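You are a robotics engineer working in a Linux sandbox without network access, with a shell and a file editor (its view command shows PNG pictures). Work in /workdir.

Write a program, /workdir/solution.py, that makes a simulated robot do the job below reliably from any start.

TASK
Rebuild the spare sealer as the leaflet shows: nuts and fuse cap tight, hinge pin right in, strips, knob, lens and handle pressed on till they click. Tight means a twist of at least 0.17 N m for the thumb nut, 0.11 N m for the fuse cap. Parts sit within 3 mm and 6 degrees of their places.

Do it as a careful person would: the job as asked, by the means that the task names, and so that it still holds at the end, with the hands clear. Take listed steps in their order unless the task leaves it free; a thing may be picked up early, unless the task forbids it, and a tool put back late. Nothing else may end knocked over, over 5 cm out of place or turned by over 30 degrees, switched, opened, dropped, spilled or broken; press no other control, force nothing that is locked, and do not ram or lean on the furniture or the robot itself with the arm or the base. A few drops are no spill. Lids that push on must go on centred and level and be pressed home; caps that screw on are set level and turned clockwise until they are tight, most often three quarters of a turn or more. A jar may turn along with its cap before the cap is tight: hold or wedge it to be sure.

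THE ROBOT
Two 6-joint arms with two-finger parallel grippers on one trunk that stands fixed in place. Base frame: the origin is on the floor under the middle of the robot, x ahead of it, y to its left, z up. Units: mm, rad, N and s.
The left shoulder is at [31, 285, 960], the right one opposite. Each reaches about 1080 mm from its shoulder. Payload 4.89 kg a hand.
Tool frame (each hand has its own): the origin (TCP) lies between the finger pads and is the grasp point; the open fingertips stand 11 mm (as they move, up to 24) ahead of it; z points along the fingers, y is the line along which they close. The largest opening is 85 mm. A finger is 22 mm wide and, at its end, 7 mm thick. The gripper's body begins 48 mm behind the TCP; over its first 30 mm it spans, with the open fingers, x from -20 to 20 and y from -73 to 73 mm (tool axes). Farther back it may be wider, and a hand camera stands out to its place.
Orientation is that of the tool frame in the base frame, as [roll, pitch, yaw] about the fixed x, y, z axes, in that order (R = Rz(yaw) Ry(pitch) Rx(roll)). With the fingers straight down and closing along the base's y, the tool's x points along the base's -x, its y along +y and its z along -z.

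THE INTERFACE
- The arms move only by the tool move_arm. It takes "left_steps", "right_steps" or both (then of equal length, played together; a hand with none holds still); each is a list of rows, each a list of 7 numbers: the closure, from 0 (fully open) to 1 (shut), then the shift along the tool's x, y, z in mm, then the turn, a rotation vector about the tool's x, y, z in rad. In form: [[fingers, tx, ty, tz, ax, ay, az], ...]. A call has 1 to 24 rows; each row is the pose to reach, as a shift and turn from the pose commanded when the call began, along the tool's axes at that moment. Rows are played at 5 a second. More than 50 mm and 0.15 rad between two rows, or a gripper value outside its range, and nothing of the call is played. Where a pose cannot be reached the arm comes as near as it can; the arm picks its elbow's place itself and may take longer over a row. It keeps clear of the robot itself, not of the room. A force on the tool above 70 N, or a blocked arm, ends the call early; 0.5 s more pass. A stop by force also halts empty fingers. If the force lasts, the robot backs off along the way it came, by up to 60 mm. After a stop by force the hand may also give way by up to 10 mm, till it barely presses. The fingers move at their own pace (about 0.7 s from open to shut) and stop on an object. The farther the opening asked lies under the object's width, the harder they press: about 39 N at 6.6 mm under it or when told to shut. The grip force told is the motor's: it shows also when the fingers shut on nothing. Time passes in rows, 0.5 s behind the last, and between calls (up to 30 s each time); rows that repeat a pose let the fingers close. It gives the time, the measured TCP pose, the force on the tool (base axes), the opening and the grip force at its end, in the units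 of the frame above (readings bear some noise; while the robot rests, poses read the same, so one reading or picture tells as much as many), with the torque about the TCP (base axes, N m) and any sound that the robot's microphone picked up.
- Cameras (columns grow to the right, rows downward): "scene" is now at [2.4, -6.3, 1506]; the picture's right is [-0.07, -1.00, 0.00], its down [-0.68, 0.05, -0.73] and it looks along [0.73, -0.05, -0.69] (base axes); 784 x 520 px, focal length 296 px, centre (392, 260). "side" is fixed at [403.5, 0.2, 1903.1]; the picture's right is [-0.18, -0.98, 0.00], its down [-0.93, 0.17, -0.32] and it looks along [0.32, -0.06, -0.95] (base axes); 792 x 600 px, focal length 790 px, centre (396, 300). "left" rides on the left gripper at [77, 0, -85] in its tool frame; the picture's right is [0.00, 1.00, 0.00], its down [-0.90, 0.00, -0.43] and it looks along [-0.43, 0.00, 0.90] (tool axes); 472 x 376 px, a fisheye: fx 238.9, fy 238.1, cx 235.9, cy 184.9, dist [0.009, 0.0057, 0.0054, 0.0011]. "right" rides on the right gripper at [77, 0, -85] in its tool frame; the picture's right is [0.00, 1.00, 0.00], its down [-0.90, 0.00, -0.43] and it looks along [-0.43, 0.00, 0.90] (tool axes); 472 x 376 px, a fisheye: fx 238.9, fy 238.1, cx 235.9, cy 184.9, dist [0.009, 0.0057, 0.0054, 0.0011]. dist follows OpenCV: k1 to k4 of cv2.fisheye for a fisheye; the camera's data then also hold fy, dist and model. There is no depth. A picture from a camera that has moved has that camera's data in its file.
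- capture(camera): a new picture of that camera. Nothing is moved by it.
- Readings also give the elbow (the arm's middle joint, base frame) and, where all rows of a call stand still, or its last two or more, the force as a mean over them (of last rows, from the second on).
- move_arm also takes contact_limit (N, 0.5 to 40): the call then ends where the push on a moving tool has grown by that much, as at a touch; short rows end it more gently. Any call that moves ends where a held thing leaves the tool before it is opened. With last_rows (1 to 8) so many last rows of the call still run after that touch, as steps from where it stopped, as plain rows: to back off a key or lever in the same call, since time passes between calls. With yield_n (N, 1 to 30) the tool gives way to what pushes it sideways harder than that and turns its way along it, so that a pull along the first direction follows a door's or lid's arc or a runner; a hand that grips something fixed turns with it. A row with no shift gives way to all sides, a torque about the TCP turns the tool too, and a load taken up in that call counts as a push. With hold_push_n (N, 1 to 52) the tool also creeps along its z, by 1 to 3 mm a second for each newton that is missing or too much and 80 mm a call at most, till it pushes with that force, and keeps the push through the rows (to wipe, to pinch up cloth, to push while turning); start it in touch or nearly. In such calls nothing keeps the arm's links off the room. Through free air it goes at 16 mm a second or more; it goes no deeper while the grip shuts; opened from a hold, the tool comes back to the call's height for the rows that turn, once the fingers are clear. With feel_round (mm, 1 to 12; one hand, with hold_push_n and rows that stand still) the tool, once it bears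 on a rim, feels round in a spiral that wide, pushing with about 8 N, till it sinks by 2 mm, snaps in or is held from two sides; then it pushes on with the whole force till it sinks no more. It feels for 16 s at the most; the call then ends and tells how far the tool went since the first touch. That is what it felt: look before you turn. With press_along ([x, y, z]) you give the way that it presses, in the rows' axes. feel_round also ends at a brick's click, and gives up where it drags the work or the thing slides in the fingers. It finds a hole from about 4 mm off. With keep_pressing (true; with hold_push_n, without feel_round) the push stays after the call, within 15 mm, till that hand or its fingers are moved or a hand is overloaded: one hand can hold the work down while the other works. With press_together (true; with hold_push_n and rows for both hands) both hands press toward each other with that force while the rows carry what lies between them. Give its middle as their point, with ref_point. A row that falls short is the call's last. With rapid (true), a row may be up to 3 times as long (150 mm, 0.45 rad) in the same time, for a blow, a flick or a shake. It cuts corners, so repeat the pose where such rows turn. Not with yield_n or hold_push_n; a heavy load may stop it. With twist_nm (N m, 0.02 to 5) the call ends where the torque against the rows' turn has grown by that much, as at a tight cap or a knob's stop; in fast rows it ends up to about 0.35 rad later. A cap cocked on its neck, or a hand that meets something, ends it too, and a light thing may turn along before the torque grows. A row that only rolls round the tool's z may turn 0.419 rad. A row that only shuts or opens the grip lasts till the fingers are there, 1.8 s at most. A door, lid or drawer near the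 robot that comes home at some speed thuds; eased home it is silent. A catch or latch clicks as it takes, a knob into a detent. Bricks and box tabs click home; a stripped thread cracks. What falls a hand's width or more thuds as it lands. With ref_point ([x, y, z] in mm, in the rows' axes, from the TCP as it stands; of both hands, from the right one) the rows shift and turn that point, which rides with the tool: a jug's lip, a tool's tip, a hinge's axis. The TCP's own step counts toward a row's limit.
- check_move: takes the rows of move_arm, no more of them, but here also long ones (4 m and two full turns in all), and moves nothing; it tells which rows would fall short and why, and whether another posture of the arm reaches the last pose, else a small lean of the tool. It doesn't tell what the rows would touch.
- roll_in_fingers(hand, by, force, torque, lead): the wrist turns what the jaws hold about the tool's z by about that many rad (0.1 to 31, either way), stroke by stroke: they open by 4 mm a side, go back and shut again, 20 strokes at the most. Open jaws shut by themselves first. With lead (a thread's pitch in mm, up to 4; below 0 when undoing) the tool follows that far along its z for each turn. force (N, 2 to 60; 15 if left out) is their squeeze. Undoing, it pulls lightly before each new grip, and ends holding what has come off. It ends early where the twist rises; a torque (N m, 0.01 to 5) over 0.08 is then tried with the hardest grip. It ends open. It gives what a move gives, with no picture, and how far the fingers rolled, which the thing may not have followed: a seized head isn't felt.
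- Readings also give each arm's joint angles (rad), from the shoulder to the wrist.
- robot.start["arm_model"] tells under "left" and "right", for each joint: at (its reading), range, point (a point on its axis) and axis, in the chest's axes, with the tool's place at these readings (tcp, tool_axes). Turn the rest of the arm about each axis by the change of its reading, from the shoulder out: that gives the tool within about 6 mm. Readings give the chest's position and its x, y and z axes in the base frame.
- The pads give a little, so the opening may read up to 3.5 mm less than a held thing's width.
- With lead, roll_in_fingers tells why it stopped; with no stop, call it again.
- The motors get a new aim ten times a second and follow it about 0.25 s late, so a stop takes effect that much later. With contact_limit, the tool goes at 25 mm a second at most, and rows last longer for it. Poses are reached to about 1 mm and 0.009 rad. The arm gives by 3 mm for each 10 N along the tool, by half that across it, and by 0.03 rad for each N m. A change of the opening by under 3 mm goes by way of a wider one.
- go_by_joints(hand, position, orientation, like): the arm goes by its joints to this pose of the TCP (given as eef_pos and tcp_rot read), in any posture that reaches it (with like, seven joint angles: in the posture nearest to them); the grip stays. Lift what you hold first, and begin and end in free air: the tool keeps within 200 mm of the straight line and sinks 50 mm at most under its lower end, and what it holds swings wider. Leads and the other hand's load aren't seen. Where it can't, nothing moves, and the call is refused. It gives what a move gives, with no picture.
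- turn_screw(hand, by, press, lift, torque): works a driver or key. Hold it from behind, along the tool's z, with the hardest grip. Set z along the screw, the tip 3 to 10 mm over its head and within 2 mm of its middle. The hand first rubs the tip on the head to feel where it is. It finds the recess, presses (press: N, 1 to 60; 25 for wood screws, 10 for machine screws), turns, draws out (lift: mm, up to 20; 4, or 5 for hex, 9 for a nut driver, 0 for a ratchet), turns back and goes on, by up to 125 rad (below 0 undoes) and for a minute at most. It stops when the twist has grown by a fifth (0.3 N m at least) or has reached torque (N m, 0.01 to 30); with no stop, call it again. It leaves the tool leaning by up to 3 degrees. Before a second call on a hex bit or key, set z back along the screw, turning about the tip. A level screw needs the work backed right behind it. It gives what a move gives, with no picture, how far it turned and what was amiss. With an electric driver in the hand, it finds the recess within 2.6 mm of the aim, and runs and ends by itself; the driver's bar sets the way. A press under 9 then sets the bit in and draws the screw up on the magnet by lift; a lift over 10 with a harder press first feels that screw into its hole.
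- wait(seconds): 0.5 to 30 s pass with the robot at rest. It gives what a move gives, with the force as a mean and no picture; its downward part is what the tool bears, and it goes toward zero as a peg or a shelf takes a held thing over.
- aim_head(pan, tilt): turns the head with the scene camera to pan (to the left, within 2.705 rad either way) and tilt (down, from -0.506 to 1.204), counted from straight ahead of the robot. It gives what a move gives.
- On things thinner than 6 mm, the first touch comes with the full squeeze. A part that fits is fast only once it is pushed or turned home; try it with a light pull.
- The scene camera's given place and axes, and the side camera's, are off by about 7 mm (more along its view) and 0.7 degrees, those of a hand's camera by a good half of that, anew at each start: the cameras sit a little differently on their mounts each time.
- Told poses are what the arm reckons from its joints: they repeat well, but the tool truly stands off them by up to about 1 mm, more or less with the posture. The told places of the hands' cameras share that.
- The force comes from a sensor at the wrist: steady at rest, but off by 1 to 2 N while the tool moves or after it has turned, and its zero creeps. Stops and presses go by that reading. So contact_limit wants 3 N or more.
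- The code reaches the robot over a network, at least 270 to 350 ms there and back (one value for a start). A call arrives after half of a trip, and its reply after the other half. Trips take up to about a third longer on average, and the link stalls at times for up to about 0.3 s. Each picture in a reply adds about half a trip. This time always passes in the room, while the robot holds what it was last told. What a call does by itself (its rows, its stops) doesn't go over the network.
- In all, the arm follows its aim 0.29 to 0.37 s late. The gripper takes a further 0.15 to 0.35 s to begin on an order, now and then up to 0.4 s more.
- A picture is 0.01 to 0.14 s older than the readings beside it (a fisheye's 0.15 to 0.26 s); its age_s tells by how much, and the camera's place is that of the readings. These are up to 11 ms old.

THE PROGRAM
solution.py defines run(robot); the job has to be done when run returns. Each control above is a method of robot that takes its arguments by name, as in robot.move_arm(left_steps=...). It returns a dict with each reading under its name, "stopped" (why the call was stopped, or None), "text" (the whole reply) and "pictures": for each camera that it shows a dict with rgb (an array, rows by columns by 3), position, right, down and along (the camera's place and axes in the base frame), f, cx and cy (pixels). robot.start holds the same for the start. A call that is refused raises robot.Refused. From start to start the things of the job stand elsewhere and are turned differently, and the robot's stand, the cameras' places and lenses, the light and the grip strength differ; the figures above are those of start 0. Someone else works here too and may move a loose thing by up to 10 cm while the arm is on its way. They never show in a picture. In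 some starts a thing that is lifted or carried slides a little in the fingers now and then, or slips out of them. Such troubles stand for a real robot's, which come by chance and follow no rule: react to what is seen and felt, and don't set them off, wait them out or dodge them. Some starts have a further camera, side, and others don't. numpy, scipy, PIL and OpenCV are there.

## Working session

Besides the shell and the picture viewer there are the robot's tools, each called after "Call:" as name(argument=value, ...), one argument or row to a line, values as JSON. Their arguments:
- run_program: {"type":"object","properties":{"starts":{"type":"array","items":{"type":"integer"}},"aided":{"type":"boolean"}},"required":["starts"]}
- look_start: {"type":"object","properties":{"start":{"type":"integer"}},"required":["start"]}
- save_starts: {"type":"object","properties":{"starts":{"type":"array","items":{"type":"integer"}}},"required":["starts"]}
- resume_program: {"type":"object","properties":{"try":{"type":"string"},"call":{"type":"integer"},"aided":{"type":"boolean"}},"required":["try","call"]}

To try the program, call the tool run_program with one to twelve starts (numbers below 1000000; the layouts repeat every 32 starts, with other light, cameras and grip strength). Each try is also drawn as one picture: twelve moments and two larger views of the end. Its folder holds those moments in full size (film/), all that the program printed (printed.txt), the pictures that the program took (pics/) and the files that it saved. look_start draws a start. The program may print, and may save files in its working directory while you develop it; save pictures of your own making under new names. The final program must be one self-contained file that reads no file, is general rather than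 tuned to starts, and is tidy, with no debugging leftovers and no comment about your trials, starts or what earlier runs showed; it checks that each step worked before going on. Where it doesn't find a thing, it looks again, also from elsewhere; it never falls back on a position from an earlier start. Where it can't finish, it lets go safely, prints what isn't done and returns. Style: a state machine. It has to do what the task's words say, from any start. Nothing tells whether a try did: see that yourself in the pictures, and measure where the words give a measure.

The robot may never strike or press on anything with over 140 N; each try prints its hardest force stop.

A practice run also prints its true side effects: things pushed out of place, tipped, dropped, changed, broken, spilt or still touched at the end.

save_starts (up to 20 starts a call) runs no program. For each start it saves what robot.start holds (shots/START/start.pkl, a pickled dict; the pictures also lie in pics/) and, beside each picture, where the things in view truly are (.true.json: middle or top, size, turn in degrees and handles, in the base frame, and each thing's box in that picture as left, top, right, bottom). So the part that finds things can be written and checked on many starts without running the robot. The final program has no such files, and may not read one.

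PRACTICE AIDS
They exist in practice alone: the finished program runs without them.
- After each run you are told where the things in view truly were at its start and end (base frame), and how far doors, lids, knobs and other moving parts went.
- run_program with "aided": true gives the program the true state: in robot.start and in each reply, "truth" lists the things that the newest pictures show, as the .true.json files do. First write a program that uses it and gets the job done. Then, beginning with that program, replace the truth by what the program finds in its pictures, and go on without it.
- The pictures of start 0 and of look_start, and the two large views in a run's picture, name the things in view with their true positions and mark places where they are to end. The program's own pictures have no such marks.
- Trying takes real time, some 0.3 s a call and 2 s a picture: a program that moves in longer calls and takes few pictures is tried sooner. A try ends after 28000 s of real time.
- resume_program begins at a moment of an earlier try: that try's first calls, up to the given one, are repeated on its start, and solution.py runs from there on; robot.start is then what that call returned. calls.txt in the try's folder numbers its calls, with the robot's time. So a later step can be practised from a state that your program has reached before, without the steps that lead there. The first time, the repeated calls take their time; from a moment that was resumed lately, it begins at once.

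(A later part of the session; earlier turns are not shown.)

```bash
cd /workdir && cat dev/p4_plan.py dev/p5_hand.py
```

```text
# --------------------------------------------------------------------------
# Obstacles, as heights over the bench
# --------------------------------------------------------------------------
MAP_X, MAP_Y = np.arange(-420, 460), np.arange(-760, 760)
MARGINS = (1, 3, 5, 9)                     # sideways clearances ...
CRAMPED = np.array([0.0, 0.5, 1.6, 5.0, np.inf])   # ... and the cost of lacking none, one, ... or all of them


def relief(solids):
    """The heights of the solids, in tenths of a mm, on a 1 mm grid."""
    heights = np.zeros((len(MAP_X), len(MAP_Y)), np.int16)
    for shape in (Shape(s) for s in solids if s.colour):
        reach = np.abs(shape.R[0]) @ shape.half[0]
        i, j = (slice(*np.searchsorted(axis, [c - r, c + r + 1]))
                for axis, c, r in zip((MAP_X, MAP_Y), shape.centre[0], reach))
        grid = lattice(MAP_X[i], MAP_Y[j], 600)
        top = np.maximum(600 - shape.cast(grid.reshape(-1, 3), -Z)[0], 0).reshape(grid.shape[:2])
        heights[i, j] = np.maximum(heights[i, j], top * 10)
    return heights


def cells(points):
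    i = np.clip(points[..., 0] + np.float32(0.5 - MAP_X[0]), 0, len(MAP_X) - 1).astype(np.int32)
    j = np.clip(points[..., 1] + np.float32(0.5 - MAP_Y[0]), 0, len(MAP_Y) - 1).astype(np.int32)
    return i * len(MAP_Y) + j


def widened(image, radius):
    shape = cv2.MORPH_ELLIPSE if radius < 10 else cv2.MORPH_RECT
    return cv2.dilate(image, cv2.getStructuringElement(shape, (2 * radius + 1,) * 2))


def carried(tools, points):
    """The same points at each of several poses."""
    tools = tools.astype(np.float32)
    return points.astype(np.float32) @ tools[:, :3, :3].transpose(0, 2, 1) + tools[:, None, :3, 3]


def skin(shape, spacing):
    """Points all over the surface of a shape."""
    found = []
    for s in shape.solids:
        axes = [np.linspace(-1, 1, int(np.ceil(2 * h / spacing)) + 1) for h in s.half]
        p = np.stack(np.meshgrid(*axes), axis=-1).reshape(-1, 3)
        p = p[np.abs(p).max(1) > 0.999]
        if s.is_round:
            p[:, :2] = unit(p[:, :2]) * np.abs(p[:, :2]).max(1, keepdims=True)
        found.append(apply(s.T, p * s.half))
    points = np.vstack(found)
    return points[shape.distance(points) > -0.4]


@lru_cache(maxsize=64)
def hull(width, play):
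    """Points on a gripper that opens from a width by some play; the foremost come first."""
    solids = gripper(width + play).solids
    pads = skin(Shape(*solids[0:2], *solids[6:8]), 7.5) + Z * (tip_ahead(width) - tip_ahead(width + play))
    pads = pads[(pads[:, 2] > tip_ahead(width) - 9) | (np.abs(pads[:, 0]) > 10)]
    inner = pads[np.abs(pads[:, 1]) < (width + play) / 2 + 0.1] * (1, width / max(width + play, 1), 1)
    points = np.vstack([pads, inner, skin(Shape(*solids[2:6], *solids[8:12]), 15), skin(Shape(*solids[12:]), 36)])
    return points[np.argsort(-points[:, 2], kind='stable')].astype(np.float32)


class Terrain:
    def __init__(self, heights):
        layers = [heights]
        for radius in np.diff((0, *MARGINS)):
            layers.append(widened(layers[-1], radius))
        self.near = cv2.merge(layers[1:]).reshape(-1, len(MARGINS))
        self.wide = widened(layers[-1], 10).ravel()
        self.far = widened(layers[-1], 55).ravel()

    def cramp(self, tools, points):
        """The cost of having so little room at each pose; infinite where the points touch something."""
        lacking = np.zeros(len(tools), int)
        for some in np.split(points, (16, 80, 240, 400)):
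            todo = np.flatnonzero(lacking < len(MARGINS))
            for batch in np.array_split(todo, len(todo) // 2000 + 1):
                p = carried(tools[batch], some)
                low = self.near.take(cells(p), axis=0) > (p[..., 2:] * 10 - 12).astype(np.int16)
                lacking[batch] = np.maximum(lacking[batch], low.any(1).sum(1))
        return CRAMPED[lacking]

    def rise(self, tools, points):
        """By how much each pose must be lifted for the points to pass well over everything."""
        p = carried(tools, points)
        return (self.wide[cells(p)] / 10 + 14 - p[..., 2]).max(1)


# --------------------------------------------------------------------------
# What an arm can reach
# --------------------------------------------------------------------------
ARM_BASE = np.array([60.0, -420.0, 960.0])     # of the right arm; the left one is its mirror image
UPPER_ARM, FOREARM, SIDESTEP, WRIST, TOOL = 425.0, 392.0, 134.0, 100.0, 242.0
ROLL_LIMIT = 2.88
MOST_TILT = 61 * DEG


class Arm:
    def __init__(self, name, bench):
        self.name, self.side = name, 1 if name == 'left' else -1
        self.bench = bench                 # the bench frame in the base frame, as this arm reckons it
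        self.mirror = np.array([1, -self.side, 1])

    @property
    def base(self):
        return apply(inverse(self.bench), ARM_BASE * self.mirror)

    def posture(self, tools):
        """For poses of the tool: the last joint's angle, the reach to spare and points in wrist and forearm."""
        tools = self.bench @ tools
        x, z, p = (tools[:, :3, k] * self.mirror for k in (0, 2, 3))
        wrist = p - TOOL * z - ARM_BASE
        pan = np.arctan2(wrist[:, 1], wrist[:, 0]) - np.arcsin(np.minimum(SIDESTEP / norm(wrist[:, :2]), 1))
        across = np.c_[-np.sin(pan), np.cos(pan), 0 * pan]
        out = unit(np.cross(z, across))
        roll = np.arctan2(np.sum(np.cross(x, out) * z, 1), -np.sum(x * out, 1))
        knuckle = wrist - WRIST * out
        end = knuckle - SIDESTEP * across
        spare = np.minimum(UPPER_ARM + FOREARM - norm(end), norm(end) - 230)
        links = np.stack([wrist, knuckle, end, 0.8 * end], axis=1)
        return roll, spare, apply(inverse(self.bench), (links + ARM_BASE) * self.mirror)

    def strain(self, tools, terrain, retreat=np.zeros(3)):
        """The cost of taking each pose and retreating from it; infinite where the arm cannot."""
        roll, spare, links = self.posture(tools)
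        spare = np.minimum(spare, self.posture(pose(retreat) @ tools)[1])
        tilt = np.arccos(np.clip(-tools[:, 2, 2], -1, 1))
        able = (spare > 2) & (np.abs(roll) < ROLL_LIMIT) & (tilt < MOST_TILT)
        able &= (links[..., 2] - 72 > terrain.far[cells(links)] / 10).all(1)
        cost = np.square(tilt / (35 * DEG)) + 1.5 * ramp(spare, 25, 0) ** 2 + 0.06 * roll ** 2
        return np.where(able, cost, np.inf)

    def route(self, start, goal, terrain, points):
        """Poses from above the start to above the goal that keep the points clear and the wrist in range."""
        rolls = self.posture(np.array([start, goal]))[0]
        a, b = start[:3, 2], goal[:3, 2]
        tilt = unit(np.cross(a, b)) * np.arctan2(norm(np.cross(a, b)), a @ b)
        way = goal[:3, 3] - start[:3, 3]
        length = norm(way) + 150 * (norm(tilt) + abs(rolls[1] - rolls[0]))
        shares = np.linspace(0, 1, int(length / 12) + 2)
        path = np.array([pose(start[:3, 3] + s * way, turn(tilt * s) @ start[:3, :3]) for s in shares])
        spins = self.side * (self.posture(path)[0] - np.interp(shares, (0, 1), rolls))
        path = np.array([T @ flat(0, 0, 0, spin) for T, spin in zip(path, spins)])
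        for _ in range(4):
            least = path[:, 2, 3] + terrain.rise(path, points)
            z = np.maximum(path[:, 2, 3], (least - 0.6 * length * np.abs(shares - shares[:, None])).max(1))
            path[:, 2, 3] = np.minimum(np.maximum.accumulate(z), np.maximum.accumulate(z[::-1])[::-1])
            inward = (self.base - path[:, :3, 3])[:, :2]
            lack = np.maximum(4 - self.posture(path)[1], 0) * np.sign(norm(inward) - 600)
            path[:, :2, 3] += 1.1 * lack[:, None] * unit(inward)
        return path

    def viewpoint(self, target, eye, terrain):
        """The tool pose that shows the target from as near the wanted eye as may be, and its cost."""
        target, eye = np.asarray(target, float), np.asarray(eye, float)
        inward = unit((self.base - eye) * (1, 1, 0))
        mounts = np.array([flat(0, 0, 0, a * DEG) @ pose(R=turn(-X * lean)) @ inverse(CAMERA)
                           for a in range(0, 360, 10) for lean in (0.05, 0.2)])
        tools, costs = [], []
        for back, up in product((0, 20, 45, 80, 120, 180, 260), (0, 40, 90)):
            place = eye + back * inward + up * Z
            along = unit(target - place)
            right = unit(np.cross(X, along))
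            tools.append(pose(place, np.c_[right, np.cross(along, right), along]) @ mounts)
            costs.append(np.full(len(mounts), (back + up) / 25))
        tools = np.vstack(tools)
        costs = np.concatenate(costs) + self.strain(tools, terrain)
        able = np.isfinite(costs)
        costs[able] += np.where(terrain.rise(tools[able], hull(OPENING, 0)) > 0, np.inf, 0)
        return tools[costs.argmin()], costs.min()

    def resting(self):
        """A pose drawn back to the arm's own side, high over everything."""
        place = self.base + (260, self.side * 330, 170)
        return pose(place, turn(Z * self.side * 65 * DEG) @ DOWN)


# --------------------------------------------------------------------------
# Choosing how to hold a part
# --------------------------------------------------------------------------
RELEASE = 4                                # the fingers let go by opening this much
DETOUR = 2.0                               # the cost of setting a part down on the way


@lru_cache(maxsize=None)
def likenesses(kind):
    """The turns after which a part looks the same."""
    return np.array([flat(0, 0, 0, 2 * np.pi * k / kind.turns) for k in range(kind.turns)])


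@lru_cache(maxsize=None)
def holds(kind):
    """The ways to hold a part: tool pose in its frame, width, cost and a number shared by like directions."""
    found = []
    pitches = np.arange(-180, 180, 7.5) * DEG
    sides = (0,) if kind.turns > 1 else (0, np.pi)
    for family, (grip, side, pitch) in enumerate(product(kind.grips, sides, pitches)):
        length, height = np.ptp(grip.along), np.ptp(grip.up)
        if length > 50 and abs(pitch) > MOST_TILT:
            continue
        face = lattice(np.arange(grip.along[0], grip.along[1] + 1), np.arange(*grip.up, 0.5) + 0.25, 0)
        face = face.reshape(-1, 3)[:, [0, 2, 1]]
        enough = 2 * min(height, 13) * min(length + 1, PAD[0])
        R = turn(Y * pitch) @ turn(Z * side) @ DOWN
        middle = face.mean(0) * (1, 0, 0) + Z * np.clip(np.mean(grip.up) + 30 * np.cos(pitch), *grip.up)
        if length > 50:
            places = [(middle * (0, 0, 1) + X * x, abs(x) * kind.shape.radius / 3000) for x in range(-90, 91, 10)
                      if grip.along[0] <= x <= grip.along[1]]
        else:
            places = [(middle + R[:, 0] * a, abs(a) / 5) for a in np.array([0, 4, -4, 7, -7]) * (1 + length / 30)]
        for (place, cost), depth in product(places, (2.5, 4, 5.5, 7, 8.5, 10, 11.5, 13.5, 16, 19, 22)):
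            tip = place + depth * R[:, 2]
            q = (face - tip) @ R
            touch = np.sum((np.abs(q[:, 0]) < PAD[0] / 2 - 0.5) & (q[:, 2] < 0) & (q[:, 2] > -PAD[1])) / enough
            if touch > 0.48 and tip[2] - PAD[0] / 2 * abs(np.sin(pitch)) > grip.floor:
                G = flat(0, 0, 0, grip.yaw) @ pose(tip - tip_ahead(grip.width) * R[:, 2], R)
                found.append((G, grip.width, cost + 5 * (1 - min(touch, 1)) ** 2 + 0.3 / touch, family))
    G, width, cost, family = (np.array(column) for column in zip(*found))
    behind = hull(OPENING / 2, 0)
    behind = behind[(behind[:, 2] < -45) & (behind[:, 2] > -135) & (np.abs(behind[:, 1]) < 25)]
    free = np.array([kind.shape.distance(apply(T, behind)).min() > 6 for T in G])
    return G[free], width[free], cost[free], family[free]


class Site:
    """A pose of a part, with each arm's best tool pose and its cost for each way of holding it there."""

    def __init__(self, kind, T, arms, terrain, play, retreat, leans=(0,)):
        G, width, own_cost, _ = holds(kind)
        self.kind, self.T, self.play = kind, T, play
        self.turns = np.vstack([about(Z * (kind.grips[0].up[1] - 5), X * a * DEG) @ likenesses(kind) for a in leans])
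        poses = T @ self.turns
        up = poses[:, 2, :3] @ G[:, :3, :3]
        apt = (-up[..., 2] > np.cos(MOST_TILT)) & (np.abs(up[..., 1]) < 0.1 + max(leans) * DEG)
        hold, like = np.nonzero(apt)
        tools = poses[like] @ G[hold]
        strains = [arm.strain(tools, terrain, retreat) for arm in arms]
        able = np.isfinite(strains).any(0)
        cost = own_cost[hold] / 2 + 10 * np.abs(tools[:, 2, 1])
        for w in set(width):
            some = able & (width[hold] == w)
            cost[some] += terrain.cramp(tools[some], hull(w, play))
        eyes = (tools @ CAMERA)[:, :3, 3] + retreat
        cost += 1.5 * (TALL.cast(eyes, apply(T, kind.shape.middle) - eyes).min(0) < 0.9)
        self.cost, self.like = {}, {}
        for arm, strain in zip(arms, strains):
            table = np.full(apt.shape, np.inf)
            table[hold, like] = cost + strain
            self.cost[arm], self.like[arm] = table.min(1), table.argmin(1)


class Leg:
    """The best way to carry a part from one site to another in one hold."""

    def __init__(self, source, goal):
        costs = {arm: source.cost[arm] + goal.cost[arm] for arm in source.cost}
        self.hand = min(costs, key=lambda arm: costs[arm].min())
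        hold = costs[self.hand].argmin()
        self.cost = costs[self.hand][hold]
        self.hold, self.width = (column[hold] for column in holds(source.kind)[:2])
        self.turn_at_source, self.turn_at_goal = (site.turns[site.like[self.hand][hold]] for site in (source, goal))
        self.source, self.goal = source, goal


def free_spots(kind, stances, terrain, arms, near, count=14):
    """Poses on the bare table, with room around them, that are handy for all of these arms."""
    places = lattice(np.arange(BENCH_X[0] + 35, 140, 20), np.arange(-480, 480, 20), 0).reshape(-1, 3)
    spots = np.array([shifted(T, p - apply(T, kind.shape.middle) * (1, 1, 0)) for T in stances for p in places])
    points = carried(spots, skin(kind.shape, 14))
    spots = spots[(terrain.wide[cells(points)].max(1) == 0) & (points[..., 0].min(1) > BENCH_X[0] + 20)]
    centres = carried(spots, kind.shape.middle[None])[:, 0, :2]
    cost = norm(centres - near[:2]) / 8 + sum(np.maximum(norm(centres - arm.base[:2]) - 800, 0) for arm in arms)
    for _ in range(min(count, len(spots))):
        best = cost.argmin()
        yield spots[best]
        cost += 60 * (norm(centres - centres[best]) < 50) * (np.abs(spots[:, :3, 1] @ spots[best, :3, 1]) > 0.9)
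        cost[best] = np.inf


def plan(step, T, arms, terrain, stances):
    """The first leg of the best way to bring a part from T to its place, and whether it is the only one."""
    kind, way = step.kind, step.seat[:3, 2]
    goal = Site(kind, shifted(step.seat, way * step.short), arms, terrain, RELEASE, way * (step.entry + 10))
    leans = (0,) if kind.turns == ROUND else range(-24, 25, 8) if kind in (BAR, STRIP) else (-8, 0, 8)
    options = []
    for play, raised, penalty in ((12, 0, 0), (7, 0, 1.5), (4, 0, 4), (12, 3.5, 6)):
        source = Site(kind, shifted(T, Z * raised), arms, terrain, play, Z * 50, leans)
        direct = Leg(source, goal)
        options.append((direct.cost + penalty, direct, True))
        if direct.cost < 5:
            break
        ends = [min(arms, key=lambda arm: site.cost[arm].min()) for site in (source, goal)]
        least = source.cost[ends[0]].min() + goal.cost[ends[1]].min() + penalty + DETOUR
        if least < min(option[0] for option in options):
            for place in free_spots(kind, stances, terrain, ends, T[:3, 3]):
                spot = Site(kind, place, arms, terrain, 12, Z * 50)
                first = Leg(source, spot)
                options.append((first.cost + Leg(spot, goal).cost + penalty + DETOUR, first, False))
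    cost, leg, last = min(options, key=lambda option: option[0])
    return (leg, last) if np.isfinite(cost) else (None, False)


def gripped(H):
    """A part's pose in the tool frame once the closing fingers have centred it."""
    H = about(Z * 15, np.cross(H[:3, 1], Y) * np.sign(H[1, 1])) @ H
    return shifted(H, -Y * H[1, 3])


def pressing_pose(step, favoured, arms, terrain):
    """An arm, and its pose with the shut fingertips on a part that is home."""
    top = apply(step.seat, Z * step.kind.shape.edges[0][:, 2].max())
    if step.fix is Fix.PUSH:
        turns = [turn(X * a * DEG) @ turn(Y * b * DEG) @ turn(Z * c) @ DOWN
                 for a, b, c in product(range(-40, 41, 10), range(-40, 1, 10), (0, np.pi))]
        tools = np.array([pose(top - 4 * Z - R @ (PAD[0] / 2 * np.sign(R[0, 0]), 0, tip_ahead(0)), R) for R in turns])
    else:
        turns = [turn(Z * a * DEG) @ turn(X * b * DEG) @ DOWN for a, b in product(range(0, 360, 15), range(-30, 31, 5))]
        tools = np.array([pose(top - R @ (0, -7.5 * np.sign(R[2, 1].round(3)), tip_ahead(0)), R) for R in turns])
    cramp = terrain.cramp(tools, hull(0, 0))
    costs = {arm: arm.strain(tools, terrain, 20 * step.seat[:3, 2]) + cramp + (arm is not favoured) for arm in arms}
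    arm = min(arms, key=lambda arm: costs[arm].min())
    return arm, tools[costs[arm].argmin()]


ARC_STEP = 2 * np.pi / 45


def screwing_arc(step, favoured, arms, terrain):
    """An arm, and its poses along the longest clockwise stroke on a nut or cap that is home."""
    grip = step.kind.grips[0]
    options = []
    for pitch in np.array([0, 5, -5, 10, -10, 18, -18]) * DEG:
        R = turn(Y * pitch) @ DOWN
        hold = pose(Z * max(grip.up[1] - 16, 1.5) - tip_ahead(grip.width) * R[:, 2], R)
        tools = np.array([step.seat @ flat(0, 0, 0, -k * ARC_STEP) @ hold for k in range(45)])
        room = np.isfinite(terrain.cramp(tools, hull(grip.width, 7)))
        for arm in arms:
            able = room & np.isfinite(arm.strain(tools, terrain, Z * 35))
            for first in np.flatnonzero(able & ~np.roll(able, 1)):
                count = np.roll(able, -first).argmin()
                worth = count + 6 * (arm is favoured) - 40 * abs(pitch)
                options.append((worth, arm, np.roll(tools, -first, axis=0)[:count]))
    return max(options, key=lambda option: option[0])[1:]
# --------------------------------------------------------------------------
# Moving a hand
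# --------------------------------------------------------------------------
SCATTER = np.diag([0.45] * 3 + [0.004] * 3) ** 2      # of the poses reached about those commanded
GIVE = 0.3                                 # mm by which the arm gives for each newton


class Mishap(Exception):
    """Something did not go as it should; the step is taken up again from a fresh look."""


def between(start, goal, step, angle=0.14):
    """Poses along the straight way to a goal, no farther apart than a step and an angle."""
    way, swing = goal[:3, 3] - start[:3, 3], turn_vector(goal[:3, :3] @ start[:3, :3].T)
    n = int(max(norm(way) / step, norm(swing) / angle)) + 1
    return [pose(start[:3, 3] + way * k / n, turn(swing * k / n) @ start[:3, :3]) for k in range(1, n + 1)]


def apart(A, B):
    """The distance and the angle between two poses."""
    return norm(A[:3, 3] - B[:3, 3]), norm(turn_vector(A[:3, :3] @ B[:3, :3].T))


def thinned(path, step, angle):
    """As few poses along a path as keep within a step and an angle of each other."""
    dense = [T for A, B in zip(path, path[1:]) for T in between(A, B, step / 6, angle / 6)]
    kept = [path[0]]
    for T, following in zip(dense, dense[1:]):
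        distance, swing = apart(kept[-1], following)
        if distance > step or swing > angle:
            kept.append(T)
    return kept[1:] + [path[-1]]


class Hand(Arm):
    def __init__(self, robot, name, bench):
        super().__init__(name, bench)
        self.robot = robot
        self.mount = np.eye(4)             # from the camera's told pose to its true one
        self.tint = None
        self.parked = False
        self.heard = ''                    # the sounds since this was last cleared
        self.reply = robot.start
        self.aim = self.reckoned()         # the commanded pose, in the base frame
        self.doubt = SCATTER               # the covariance of its error
        self.opening = min(self.gap, OPENING)

    def reading(self, name):
        return np.asarray(self.reply[f'{self.name}_{name}'], float)

    def reckoned(self):
        roll, pitch, yaw = self.reading('tcp_rot')
        return pose(self.reading('eef_pos'), turn(Z * yaw) @ turn(Y * pitch) @ turn(X * roll))

    @property
    def T(self):
        return inverse(self.bench) @ self.aim

    @property
    def actual(self):
        """The tool's pose at its measured place."""
        return inverse(self.bench) @ pose(self.reading('eef_pos'), self.aim[:3, :3])

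    @property
    def gap(self):
        return float(self.reading('finger_gap'))

    @property
    def force(self):
        return self.reading('force') @ self.bench[:3, :3]

    def track(self, aim):
        """Note a newly commanded pose. Rows are relative, so the readings are used to keep it from drifting."""
        lever = np.eye(6)
        lever[:3, 3:] = np.cross(np.eye(3), (aim - self.aim)[:3, 3]).T
        doubt = lever @ self.doubt @ lever.T + SCATTER / 200
        gain = doubt @ np.linalg.inv(doubt + SCATTER)
        measured = self.reckoned()
        miss = np.r_[(measured - aim)[:3, 3], turn_vector(measured[:3, :3] @ aim[:3, :3].T)]
        self.aim, self.doubt = nudged(aim, aim[:3, 3], gain @ miss), doubt - gain @ doubt

    def follow(self, poses, opening=None, **options):
        """Play poses as rows. Gives the reason if the call was stopped."""
        self.opening = self.opening if opening is None else float(np.clip(opening, 0, OPENING))
        for first in range(0, len(poses), 24):
            some = poses[first:first + 24]
            moves = inverse(self.T) @ np.array(some)
            rows = [[1 - self.opening / OPENING, *map(float, (*M[:3, 3], *turn_vector(M[:3, :3])))] for M in moves]
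            self.reply = self.robot.move_arm(**{f'{self.name}_steps': rows}, **options)
            self.heard += self.reply.get('heard') or ''
            aim, measured, stopped = self.bench @ some[-1], self.reckoned(), self.reply['stopped']
            if stopped and "on the row's line" in stopped and apart(aim, self.aim)[1] < 0.003:
                way = unit((aim - self.aim)[:3, 3])
                aim = shifted(self.aim, way * (way @ (measured - self.aim)[:3, 3]))
            elif stopped or 'hold_push_n' in options:
                aim, self.doubt = measured, 2 * SCATTER
            distance, angle = apart(aim, measured)
            if distance > 10 or angle > 0.06:
                aim, self.doubt, stopped = measured, 100 * SCATTER, stopped or 'the arm fell short'
            if stopped:
                self.aim, self.doubt = aim, self.doubt + SCATTER / 4
                return stopped
            if apart(aim, self.aim)[0] > 0.01:
                self.track(aim)
        return None

    def move(self, goal, step=20.0, opening=None, **options):
        return self.follow(between(self.T, goal, step), opening, **options)

    def shift(self, way, step=20.0, opening=None, **options):
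        return self.move(shifted(self.T, way), step, opening, **options)

    def jaws(self, opening):
        self.follow([self.T], opening)

    def feel(self, way, radius):
        """Press along a way and feel round for a hole."""
        along = [float(a) for a in way @ self.T[:3, :3]]
        if not self.follow([self.T] * 2, hold_push_n=8, press_along=along, feel_round=radius):
            self.aim = shifted(self.reckoned(), -GIVE * self.reading('force'))
            self.doubt = np.diag([2.0] * 3 + [0.004] * 3) ** 2
            self.move(self.actual)

    def travel(self, goal, terrain, opening=None, load=None):
        """Go to a pose over the top of everything; load holds points of a carried part, in the tool frame."""
        widths = {round(self.gap), round(self.gap if opening is None else opening)}
        points = np.vstack([hull(min(w, OPENING), 0) for w in widths] + ([] if load is None else [load]))
        path = self.route(self.T, goal, terrain, points)
        self.parked = False
        step, angle = (46, 0.3) if load is None else (26, 0.14)
        poses = between(self.T, path[0], step / 2) + thinned(path, step, angle) + between(path[-1], goal, 15)
        stopped = self.follow(poses + [goal], opening, rapid=load is None)
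        if stopped:
            raise Mishap(f'the {self.name} hand was held up: {stopped}')

    def look(self):
        picture = self.robot.capture(camera=self.name)['pictures'][self.name]
        told = inverse(self.bench) @ camera_pose(picture)
        fingers = Shape(*gripper(min(self.gap, OPENING)).moved(inverse(CAMERA @ self.mount))[:14])
        view = View(picture, told @ self.mount, fingers, self.tint)
        view.tool = told @ inverse(CAMERA)
        self.tint = view.tint if self.tint is None else self.tint
        return view

    def calibrate(self, views, sigma, reaches):
        """Fit this arm's bench frame (x, y, z, yaw) and its camera's mount to views of the sealer."""
        def placed(x):
            return self.bench @ flat(*x[:4]), pose(x[4:7] + self.mount[:3, 3], turn(x[7:]) @ self.mount[:3, :3])

        def cameras(x):
            bench, mount = placed(x)
            return [inverse(bench) @ view.told @ mount for view in views]

        x, support, _ = adjust(LANDMARKS, views, cameras, (*sigma, 3, 3, 6, 0.007, 0.007, 0.007), reaches, None, 330)
        for view, C in zip(views, cameras(x)):
            view.C = C
        self.bench, self.mount = placed(x)
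        return support
```

```bash
cd /workdir && cat dev/p7_job.py dev/e_debug.py dev/lib.py dev/ov.py dev/build.py dev/rep.py
```

```text
# --------------------------------------------------------------------------
# The job
# --------------------------------------------------------------------------
# Camera places and the points looked at, for the left hand; the right one mirrors them.
NEAR_VIEWS = (((-90, 110, 300), (-50, 60, 50)), ((-95, 130, 175), (0, 110, 50)), ((-5, 205, 190), (0, 115, 50)),
              ((100, 130, 220), (55, 110, 30)), ((-10, 25, 185), (0, 120, 50)))
WIDE_VIEWS = (((110, 30, 230), (100, 30, 0)), ((-130, 70, 260), (-130, 70, 0)), ((-320, 100, 240), (-220, 100, 0)),
              ((-270, 290, 240), (-190, 290, 0)), ((-180, 480, 270), (-140, 470, 0)), ((40, 470, 270), (40, 470, 0)),
              ((110, 290, 250), (90, 290, 0)))
TRIES = 7                                  # for each step


class State(Enum):
    FIND_SEALER = auto()
    CALIBRATE = auto()
    PLAN = auto()
    SEARCH = auto()
    PICK = auto()
    SET_DOWN = auto()
    INSERT = auto()
    PRESS = auto()
    SCREW = auto()
    CHECK = auto()
    RECOVER = auto()
    FINISH = auto()
    DONE = auto()


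class Job:
    """Each state is a method that does its work and names the next state."""

    def __init__(self, robot):
        self.robot = robot
        self.hands, self.bench = [], None
        self.index = self.mishaps = 0
        self.leg, self.last_leg = None, False
        self.held = None                   # the carried part's pose in the tool frame

    @property
    def step(self):
        return STEPS[self.index]

    @property
    def part(self):
        return self.bench.parts[self.index]

    def run(self):
        state = State.FIND_SEALER
        while state is not State.DONE:
            try:
                state = getattr(self, state.name.lower())()
            except (Mishap, self.robot.Refused) as trouble:
                print(f'{self.step.kind.name}: {trouble}')
                self.mishaps += 1
                state = State.RECOVER if self.mishaps < TRIES else State.FINISH

    # ----- Looking -----
    def park(self, hand):
        if not hand.parked:
            hand.travel(hand.resting(), self.bench.airspace())
            hand.parked = True

    def engage(self, hand):
        """Only one hand is over the bench at a time."""
        for other in self.hands:
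            if other is not hand:
                self.park(other)
        return hand

    def views(self, hand, sights):
        airspace, views = self.bench.airspace(), []
        for eye, target in sights:
            tool, cost = hand.viewpoint(target, eye, airspace)
            if np.isfinite(cost):
                self.engage(hand).travel(tool, airspace, OPENING)
                views.append(hand.look())
        return views

    def find_sealer(self):
        start = self.robot.start
        ahead, tilt = start['head pan, tilt']
        fingers = Shape(*gripper(OPENING).moved(inverse(CAMERA))[:14])
        pictures = {name: picture for name, picture in start['pictures'].items() if name != 'side'}
        for pan in ahead + np.array([0, 0.35, -0.35, 0.7, -0.7]):
            if pan != ahead:
                self.robot.aim_head(pan=float(pan), tilt=float(tilt))
                pictures.update(self.robot.capture(camera='scene')['pictures'])
            guess = flat(0, 0, BENCH_HEIGHT, pan) @ flat(860, 0, 0)
            views = [View(p, inverse(guess) @ camera_pose(p), None if name == 'scene' else fingers)
                     for name, p in pictures.items()]
            atlas = Atlas(views, (-600, 400), (-700, 700), 10, farthest=2000)
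            trials = atlas.propose(LANDMARKS, [flat(0, 0, 0, a * DEG) for a in range(-90, 90, 6)], 2)
            fits = [match(LANDMARKS, T, views, (20, 20, 0, 0, 0, 0.1), COARSE, farthest=2000) for T in trials]
            sealer = max(fits, key=lambda m: m.support, default=None)
            if sealer and sealer.support > 0.12:
                break
        else:
            print('The sealer was not found.')
            return State.FINISH
        for view in views:
            view.C = inverse(sealer.T) @ view.C
            error = match(LANDMARKS, np.eye(4), [view], (5, 5, 5, 0.012, 0.012, 0.012), COARSE,
                          centre=view.C[:3, 3], farthest=2000)
            view.C = inverse(error.T) @ view.C
        fits = [match(LEAFLET, flat(140, y, 0), views, (80, 80, 0, 0, 0, 0.3), (25, 18, 12, *COARSE), TALL,
                      farthest=2000) for y in (-60, 60)]
        self.bench = Bench(max(fits, key=lambda m: m.support).T)
        self.hands = [Hand(self.robot, name, guess @ sealer.T) for name in ('left', 'right')]
        return State.CALIBRATE

    def calibrate(self):
        overview = []
        for hand in self.hands:
            near = self.views(hand, np.multiply(NEAR_VIEWS, (1, hand.side, 1)))
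            hand.bench = hand.bench @ match(LANDMARKS, np.eye(4), near[:1], (12, 12, 0, 0, 0, 0.04), (12, *COARSE)).T
            if hand.calibrate(near, (8, 8, 3, 0.02), COARSE) < 0.35:
                print(f'The {hand.name} camera does not show the sealer.')
                return State.FINISH
            wide = self.views(hand, np.multiply(WIDE_VIEWS, (1, hand.side, 1)))
            overview += near[::3] + wide
            self.bench.fit_leaflet(overview)
        self.bench.survey(overview)
        return State.PLAN

    def search(self):
        views = [view for hand in self.hands for view in self.views(hand, np.multiply(WIDE_VIEWS, (1, hand.side, 1)))]
        self.bench.survey(views)
        if self.part.T is None:
            raise Mishap('not found')
        return State.PLAN

    # ----- Fetching -----
    def plan(self):
        part = self.part
        if part.T is None:
            return State.SEARCH
        stances = [T for T in upright_stances(part.kind) if T[2, 3] < 5]
        self.leg, self.last_leg = plan(self.step, part.T, self.hands, self.bench.terrain(part),
                                       stances[::max(1, len(stances) // 8)])
        if self.leg is None:
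            raise Mishap('no way to take it was found')
        return State.PICK

    def pick(self):
        part, leg, hand = self.part, self.leg, self.engage(self.leg.hand)
        opening = leg.width + leg.source.play
        above = shifted(part.T @ leg.turn_at_source @ leg.hold, Z * 30)
        airspace = self.bench.airspace()
        wide = max(opening, 60)
        above = shifted(above, Z * max(airspace.rise(above[None], hull(wide, 0))[0], 0))
        hand.travel(above, airspace, wide)
        found = self.bench.confirm(part, hand.look())
        if found is None:
            part.T = None
            raise Mishap('it is no longer where it was')
        part.T, moved = found, apart(found, part.T)
        if moved[0] > 3 or moved[1] * part.kind.shape.radius > 4:
            return State.PLAN
        tool = part.T @ leg.turn_at_source @ leg.hold
        hand.move(shifted(tool, Z * (above[2, 3] - tool[2, 3])), opening=opening)
        if hand.move(tool, 4, contact_limit=5):
            if hand.actual[2, 3] - tool[2, 3] > 3.5:
                raise Mishap('the fingers met something on the way down')
            hand.shift(Z * 0.3)
        hand.jaws(0)
        if not self.holding():
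            raise Mishap('the fingers did not get it')
        self.held = gripped(inverse(hand.actual) @ part.T @ leg.turn_at_source)
        return State.INSERT if self.last_leg else State.SET_DOWN

    def holding(self):
        return max(self.leg.width - 4, 1.5) < self.leg.hand.gap < self.leg.width + 4

    def check_grip(self):
        if not self.holding():
            raise Mishap('it slipped out of the fingers')

    def carry(self, T):
        """Bring the held part to a pose."""
        load = apply(self.held, skin(self.part.kind.shape, 12))
        self.leg.hand.travel(T @ inverse(self.held), self.bench.airspace(self.part), load=load)
        self.check_grip()

    def let_go(self, T):
        """Open the fingers, leaving the part at T, and lift them clear."""
        hand = self.leg.hand
        hand.jaws(self.leg.width + RELEASE)
        self.part.T, self.held = T, None
        self.lift(hand)

    def lift(self, hand):
        hand.shift(Z * max(self.bench.terrain().rise(hand.T[None], hull(60, 0))[0], 0))

    def set_down(self):
        hand, T = self.leg.hand, self.leg.goal.T @ self.leg.turn_at_goal
        self.carry(shifted(T, Z * 12))
        if not hand.shift(-Z * 20, 2, contact_limit=3):
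            raise Mishap('it did not meet the table')
        self.let_go(self.leg.goal.T)
        return State.PLAN

    # ----- Fitting -----
    def seat_in(self, view, in_front):
        """Where a view shows the step's seat."""
        step = self.step
        base = next((p for p in self.bench.parts if p.kind is step.base), None)
        screens = Shape(*self.bench.screens(step.seat[:3, 3], 150, self.part).solids, *in_front)
        sealer = match(SEALER, np.eye(4), [view], (1, 1, 0.4, 0, 0, 0.003), FINE, screens, step.seat[:3, 3], farthest=260)
        if base is None:
            return sealer.T @ step.seat
        planned = STEPS[self.bench.parts.index(base)].seat
        found = match(base.kind.shape, sealer.T @ base.T, [view], (1, 1, 0, 0, 0, 0.01), COARSE[1:], screens)
        return found.T @ inverse(planned) @ step.seat

    def see_held(self, view):
        """Measure how the part lies in the fingers; it may have slid between the pads."""
        hand, shape = self.leg.hand, self.part.kind.shape
        T, across = view.tool @ self.held, view.tool[:3, 1]
        pads = apply(view.tool, Z * (tip_ahead(hand.gap) - 5))
        sight = unit(pads - view.C[:3, 3])
        axes = np.c_[np.cross(across, sight), across, sight]
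        firm = match(shape, T, [view], (0.7, 0.4, 0.2, 0.004, 0.01, 0.004), FINE, None, pads, axes)
        trials = [match(shape, shifted(T, a * axes[:, 0]), [view], (4, 0.4, 1, 0.004, 0.05, 0.004), (15, *COARSE),
                        None, pads, axes) for a in (0, 6, -6)]
        slid = max(trials, key=lambda m: m.support)
        corners = shape.edges[0]
        moved = norm(view.project(apply(slid.T, corners)) - view.project(apply(T, corners))).mean()
        found = slid if moved > 2.5 and slid.support > 1.2 * firm.support + 0.05 else firm
        self.held = inverse(view.tool) @ found.T

    def line_up(self, heights):
        """Bring the held part in line with its seat, by sight. Gives the seat as seen."""
        hand, step = self.leg.hand, self.step
        for height in heights:
            view = hand.look()
            self.see_held(view)
            seat = self.seat_in(view, step.kind.shape.moved(hand.T @ self.held))
            hand.move(seat @ flat(0, 0, step.entry + height) @ self.leg.turn_at_goal @ inverse(self.held), 4)
            self.check_grip()
        return seat

    def height_over(self, seat):
        return (inverse(seat) @ self.leg.hand.actual @ self.held)[2, 3]

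    def insert(self):
        hand, step = self.leg.hand, self.step
        way = -step.seat[:3, 2]
        self.carry(step.seat @ flat(0, 0, step.entry + 10) @ self.leg.turn_at_goal)
        seat = self.line_up((6, 4))
        hand.heard = ''
        rest = step.short + step.thread
        for radius in (3, 3, 4, 0):
            hand.shift(way * (self.height_over(seat) - (step.short or -4)), 2, contact_limit=4)
            self.check_grip()
            before = self.height_over(seat)
            if before < rest + 1.5 or 'snap' in hand.heard or not radius:
                break
            hand.feel(way, radius)
            if not rest + 1.5 < self.height_over(seat) < before - 1:
                break
        self.check_grip()
        if step.fix is Fix.CLICK:
            for force in (10, 30):
                hand.shift(way * (3 + GIVE * force), 2, contact_limit=force)
                if 'snap' in hand.heard:
                    break
            else:
                raise Mishap('it did not click')
        elif self.height_over(seat) > rest + 3:
            raise Mishap('it did not go in')
        self.let_go(step.seat)
        return {Fix.SCREW: State.SCREW, Fix.PUSH: State.PRESS}.get(step.fix, State.CHECK)

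    def press(self):
        step, part = self.step, self.part
        way = -step.seat[:3, 2]
        hand, tool = pressing_pose(step, self.leg.hand, self.hands, self.bench.terrain(part))
        self.engage(hand).travel(shifted(tool, -way * (step.short + 9)), self.bench.airspace(), 0)
        hand.move(shifted(tool, way * 7), 2, contact_limit=12)
        left = (tool - hand.actual)[:3, 3] @ way
        hand.shift(-way * 6)
        self.lift(hand)
        self.leg.hand = hand
        if left > 2:
            raise Mishap('it could not be pressed home')
        return State.CHECK

    def screw(self):
        """Turn in strokes until the pads slip on the part with more than the twist asked for."""
        step, part = self.step, self.part
        hand, arc = screwing_arc(step, self.leg.hand, self.hands, self.bench.terrain(part))
        width = step.kind.grips[0].width
        self.engage(hand).travel(shifted(arc[0], Z * 35), self.bench.airspace(), 50)
        self.leg.hand = hand
        seat = self.seat_in(hand.look(), part.solids)
        arc = seat @ inverse(step.seat) @ arc
        sweep = (len(arc) - 1) * ARC_STEP
        stroke = [shifted(T, Z * step.pitch * (sweep - k * ARC_STEP) / (2 * np.pi)) for k, T in enumerate(arc)]
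        hand.jaws(width + 7)
        hand.move(stroke[0], 5, contact_limit=6)
        squeeze = 4.5
        for _ in range(int(1.3 * 2 * np.pi * step.thread / step.pitch / sweep) + 5):
            hand.jaws(width - squeeze)
            if hand.reading('grasp_force') < 3 or hand.gap > width + 3:
                raise Mishap('it is not on its thread')
            hand.follow(stroke[2::2], rapid=True)
            twist = hand.reading('wrist_torque')[2]
            hand.jaws(width + 7)
            twist -= hand.reading('wrist_torque')[2]
            if twist > step.torque + 0.08:
                break
            hand.follow(stroke[-4::-3] + stroke[:1], rapid=True)
            if twist > 0.06:
                squeeze, stroke = squeeze + 1.8, stroke[:11]
        else:
            raise Mishap('it does not get tight')
        self.lift(hand)
        return State.CHECK

    def check(self):
        hand, part, step = self.leg.hand, self.part, self.step
        hand.jaws(70)
        view = hand.look()
        seat = self.seat_in(view, part.solids)
        screens = self.bench.screens(part.centre, part.kind.shape.radius, part)
        found = match(part.kind.shape, seat, [view], (1.5, 1.5, 1.5, 0.01, 0.02, 0.02), COARSE, screens)
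        print('CHECK', step.kind.name, xyzr(inverse(seat) @ found.T), found.support, found.seen)
        part.fitted, self.mishaps = True, 0
        if self.index == len(STEPS) - 1:
            return State.FINISH
        self.index += 1
        return State.PLAN

    # ----- Trouble, and the end -----
    def recover(self):
        if self.leg:
            hand = self.leg.hand
            hand.jaws(hand.gap + 6)
            self.lift(hand)
        if self.index == len(STEPS) - 1:
            return State.FINISH
        self.index, self.mishaps = self.index + 1, 0
        return State.PLAN

    def finish(self):
        for hand in self.hands:
            hand.jaws(hand.gap + 4)
            self.park(hand)
        print('Not done:', [p.kind.name for p in self.bench.parts if not p.fitted])
        return State.DONE


def run(robot):
    Job(robot).run()
import sys,pickle,time,traceback,os
np.set_printoptions(precision=2,suppress=True,linewidth=200)
def xyzr(T): return np.r_[T[:3,3],turn_vector(T[:3,:3])/DEG]
class Spy:
    def __init__(s,r): s.r=r; s.start=r.start; s.Refused=r.Refused; s.n=0; s.job=None; s.t=0
    def truth(s,o):
        j=s.job
        if 'truth' in o and j.hands and j.leg:
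            tt=o['truth']; tt=tt['things'] if isinstance(tt,dict) else tt
            return [apply(inverse(j.leg.hand.bench),np.array(t['centre'],float)).round(1).tolist() for t in tt if t['name']==j.step.kind.name]
        return ''
    def move_arm(s,**k):
        s.n+=1; o=s.r.move_arm(**k); n='left' if 'left_steps' in k else 'right'; rows=k.pop(n+'_steps'); s.t=o['time']
        h=[h for h in s.job.hands if h.name==n][0]
        extra={a[-12:]:b for a,b in o.items() if not a.startswith(('left_','right_','chest','head')) and a not in('time','stopped','text','pictures','truth') and 'joints allow' not in a and 'stopped in' not in a}
        opt=' '.join(f'{a[:5]}{b}' for a,b in k.items() if a not in('press_along','rapid'))
        key=''.join(c for c in (o['stopped'] or '').split('):')[-1] if not c.isdigit())
        if key and key not in s.__dict__: s.__dict__[key]=1; print('STOP',o['stopped'])
        for w in ('click','crack','sound'):
            if w in o['text'] and w not in s.__dict__: s.__dict__[w]=1; print('TEXT',o['text'][max(o['text'].index(w)-80,0):][:200].replace('\n',' | '))
        print(f"   #{s.n} t{o['time']:.0f} {n[0]}{len(rows)} {opt} >",apply(inverse(h.bench),np.array(o[n+'_eef_pos'])).round(1),'F',*o[n+'_force'],'M',*o[n+'_wrist_torque'],'g',o[n+'_finger_gap'],o[n+'_grasp_force'],(o['stopped'] or '').replace('stopped in ','').replace(f' ({n} hand)','')[:48],extra or '','REACH' if 'out of reach' in o['text'] else '')
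        return o
    def capture(s,**k):
        s.n+=1; o=s.r.capture(**k); print(f'   #{s.n} capture',k['camera'],s.truth(o)); return o
    def __getattr__(s,a):
        s.n+=1; return getattr(s.r,a)
def _wrap(cls,name,before=None,after=None):
    f=getattr(cls,name)
    def g(self,*a,**k):
        c=before(self,*a,**k) if before else None
        r=f(self,*a,**k)
        if after: after(self,c,r,*a,**k)
        return r
    setattr(cls,name,g)
def _save(j,n):
    j.robot.state=n
    print(f'== {n} {j.index} {j.step.kind.name} t{j.robot.t} call{j.robot.n} cpu{time.process_time():.0f}')
    if n in('plan','recover','finish') and j.bench:
        os.makedirs('st',exist_ok=True)
        pickle.dump(dict(index=j.index,parts=[(p.T,p.fitted) for p in j.bench.parts],L=j.bench.leaflet,clutter=cv2.imencode('.png',j.bench.clutter.astype(np.uint16))[1],hands=[(h.name,h.bench,h.mount,h.tint,h.parked) for h in j.hands]),open(f'st/{j.robot.n}.pkl','wb'))
for _s in State:
    if hasattr(Job,_s.name.lower()): _wrap(Job,_s.name.lower(),lambda j,n=_s.name.lower():_save(j,n))
_wrap(Job,'plan',None,lambda j,c,r:j.leg and j.part.T is not None and print('PLAN',j.leg.hand.name,round(j.leg.cost,1),'last',j.last_leg,'play',j.leg.source.play,'hold',j.leg.hold[:3,3],'pitch',round(np.arctan2(-j.leg.hold[0,2],-j.leg.hold[2,2])/DEG),'part',xyzr(j.part.T)))
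_wrap(Job,'see_held',lambda j,*a,**k:j.held,lambda j,c,r,*a,**k:print('HELD',j.held[:3,3]-c[:3,3],xyzr(j.held@inverse(c))[3:]))
_wrap(Job,'seat_in',None,lambda j,c,r,*a:print('SEAT',r[:3,3]-j.step.seat[:3,3],xyzr(r@inverse(j.step.seat))[5].round(2)))
_wrap(Job,'height_over',None,lambda j,c,r,seat:print('OVER',xyzr(inverse(seat@j.leg.turn_at_goal)@j.leg.hand.actual@j.held)))
_wrap(Hand,'calibrate',None,lambda h,c,r,*a:print('CAL',xyzr(h.bench),xyzr(h.mount),r))
_wrap(Bench,'seek',None,lambda b,c,r,p,*a:print('SEEK',p.kind.name,None if p.T is None else xyzr(p.T),np.sort([m.support for m in b.fits])[::-1][:3]))
def _look(h,aim,v):
    print('      aim miss',(v.tool-h.T)[:3,3],xyzr(v.tool@inverse(h.T))[3:]) if _spy.job.leg else None
_wrap(Hand,'look',lambda h:h.aim,_look)
_wrap(View,'__init__',None,lambda v,c,r,p,*a,**k:setattr(v,'pic',p))
def _keep(h,c,v):
    j=_spy.job; os.makedirs('vw',exist_ok=True); p={a:b for a,b in v.pic.items() if a!='rgb'}; p['png']=cv2.imencode('.png',np.asarray(v.pic['rgb'],np.uint8))[1]; v.n=_spy.n
    pickle.dump(dict(p=p,hand=h.name,B=h.bench,M=h.mount,gap=h.gap,tint=h.tint,T=h.T,held=j.held,index=j.index,state=_spy.state,parts=[(q.T,q.fitted) for q in j.bench.parts]),open(f'vw/{_spy.n}.pkl','wb'))
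_wrap(Hand,'look',None,_keep)
_match=match
def match(shape,T,views,*a,**k):
    m=_match(shape,T,views,*a,**k)
    if len(views)==1 and _spy.job.leg and shape is not SEALER:
        v=views[0]; im=cv2.resize(v.rgb[...,::-1],None,fx=2,fy=2,interpolation=cv2.INTER_CUBIC)
        for q in v.project(apply(m.T,shape.outline(apply(inverse(m.T),v.C[:3,3]))[0]))*2+.5:
            if np.abs(q).max()<3000: cv2.circle(im,tuple(np.round(q*16).astype(int)),10,(255,0,255),-1,cv2.LINE_AA,4)
        os.makedirs('ov',exist_ok=True); cv2.imwrite(f'ov/{_spy.n}.jpg',im); print(f'      match {m.support:.2f} seen {m.seen:.2f}',m.T[:3,3]-T[:3,3],xyzr(m.T@inverse(T))[3:])
    return m
RESUME=None
def run(robot):
    global _spy
    out=sys.stdout; sys.stdout=open('log.txt','w',buffering=1)
    _spy=Spy(robot); j=_spy.job=Job(_spy)
    if RESUME:
        d=pickle.load(open(RESUME,'rb')); j.index=d['index']; j.bench=Bench(d['L']); j.bench.clutter=cv2.imdecode(d['clutter'],-1).astype(np.int16)
        for p,(T,f) in zip(j.bench.parts,d['parts']): p.T,p.fitted=T,f
        for n,B,M,ti,pk in d['hands']:
            h=Hand(_spy,n,B); h.mount,h.tint,h.parked=M,ti,pk; j.hands.append(h)
        j.find_sealer=lambda:State.PLAN
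    try: j.run()
    except Exception: traceback.print_exc(file=sys.stdout); raise
    finally: sys.stdout=out
import os
os.environ['OPENBLAS_NUM_THREADS']='1'
import glob,pickle,json,time,sys
for _f in sorted(glob.glob('/workdir/dev/p[0-9]_*.py')): exec(compile(open(_f).read(),_f,'exec'))
from sheet import sheet
np.set_printoptions(precision=2,suppress=True,linewidth=170)
def draw(v,items,centre=None,r=None,size=400,text=''):
    """items: list of (shape,T)"""
    uv=np.vstack([v.project(apply(T,sh.outline(apply(inverse(T),v.C[:3,3]))[0])) for sh,T in items])
    if centre is None: c=(uv.max(0)+uv.min(0))/2; r=r or np.ptp(uv,axis=0).max()/2+10
    elif len(centre)==2: c=np.array(centre,float)
    else: c=v.project(np.array(centre,float))
    k=size/2/r; A=np.array([[k,0,size/2-k*c[0]],[0,k,size/2-k*c[1]]])
    im=cv2.warpAffine(v.rgb[...,::-1].copy(),A,(size,size),flags=cv2.INTER_CUBIC)
    for q in (uv-c)*k+size/2:
        if np.abs(q).max()<3000: cv2.circle(im,tuple(np.round(q*16).astype(int)),10,(255,0,255),-1,cv2.LINE_AA,4)
    cv2.putText(im,text,(3,12),0,0.42,(0,255,255),1)
    return im
def xyzr(T): return np.r_[T[:3,3],turn_vector(T[:3,:3])/DEG]
def true_things(s):
    return list({(t['name'],tuple(t['centre'])):t for f in glob.glob(f'/workdir/shots/{s%32}/pics/*.true.json') for t in json.load(open(f))['things']}.values())
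def survey(s):
    run,cal=pickle.load(open('/workdir/dev/cal.pkl','rb'))[s]
    d=pickle.load(open(run+'/survey.pkl','rb')); vs=[]; ti={}
    for p in d['data']:
        if p['rep']==0:
            B,M=cal[p['hand']]
            v=View(p,inverse(B)@camera_pose(p)@M,Shape(*gripper(85).moved(inverse(CAMERA@M))[:14]),ti.get(p['hand'])); ti.setdefault(p['hand'],v.tint); v.i=p['i']; v.hand=p['hand']; vs.append(v)
    B=cal['right'][0]
    return vs,B,inverse(B)@d['S']@d['L']
def vw(run,n):
    d=pickle.load(open(glob.glob(f'/workdir/runs/{run}/vw/{n}.pkl')[0],'rb')); d['p']['rgb']=cv2.imdecode(d['p']['png'],1)
    return mkview(d['p'],d['B'],d['M'],d['gap'],d['tint']),d
def load_pic(run,n):
    f=glob.glob(f'{run}/pics/{n:03d}_[lr]*.png')[0]; p=json.load(open(f[:-4]+'.json')); p['rgb']=cv2.imread(f)[...,::-1].copy(); return p,('left' if 'left' in f.split('/')[-1] else 'right')
def mkview(p,B,M,gap,tint): return View(p,inverse(B)@camera_pose(p)@M,Shape(*gripper(min(gap,85)).moved(inverse(CAMERA@M))[:14]),tint)
"""ov.py RUN MODE items; item = [run:]call or [run:]state.index[.k]"""
import sys,cv2,glob,re,numpy as np
from sheet import sheet
def calls(r,state,index):
    out=[];cur=None
    for l in open(r+'/log.txt'):
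        if l.startswith('=='): cur=l.split()[1:3]
        elif ' capture ' in l and cur==[state,str(index)]: out.append(int(l.split()[0][1:]))
    return out
if __name__=='__main__':
  run,mode,*ns=sys.argv[1:]
  ims=[]
  for n in ns:
    r=run
    if ':' in n: r,n=n.split(':'); r=r if 'start' in r else run[:9]+r
    r=glob.glob(f'/workdir/runs/{r}')[0]
    if '.' in n: a=n.split('.'); n=calls(r,a[0],a[1])[int(a[2]) if len(a)>2 else 0]
    f=glob.glob(f'{r}/ov/{n}.jpg')
    if f: im=cv2.imread(f[0])
    else:
        import pickle; im=cv2.resize(cv2.imdecode(pickle.load(open(f'{r}/vw/{n}.pkl','rb'))['p']['png'],1)[...,::-1],None,fx=2,fy=2,interpolation=cv2.INTER_CUBIC)
    ims.append({'c':im[290:600,317:627],'m':cv2.resize(im[150:710,192:752],(390,390),interpolation=cv2.INTER_AREA),'f':cv2.resize(im,(520,414),interpolation=cv2.INTER_AREA)}[mode])
  cv2.imwrite('/workdir/v/a.png',sheet(ims,min(len(ims),{'c':5,'m':4,'f':3}[mode]),1,ns))
import glob,sys
def source(): return '\n\n'.join(open(f).read().rstrip('\n')+'\n' for f in sorted(glob.glob('/workdir/dev/p[0-9]_*.py')))
if __name__=='__main__':
    s=source()
    for f in sys.argv[1:]: s=s+'\n\n'+open(f).read() if f.endswith('.py') else s.replace('RESUME=None',f"RESUME='/workdir/runs/{f}.pkl'")
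    open('/workdir/solution.py','w').write(s); compile(s,'solution.py','exec'); print(len(s.split('\n')),'lines')
def rep(f,*pairs):
    f='/workdir/dev/'+f; s=open(f).read()
    for a,b in zip(pairs[::2],pairs[1::2]):
        if isinstance(a,tuple):
            assert s.count(a[0])==1,(s.count(a[0]),a[0]); i=s.index(a[0]); j=s.index(a[1],i+1) if a[1] else len(s); s=s[:i]+b+s[j:]
        else:
            assert s.count(a)==1,(s.count(a),a); s=s.replace(a,b)
    open(f,'w').write(s)
```

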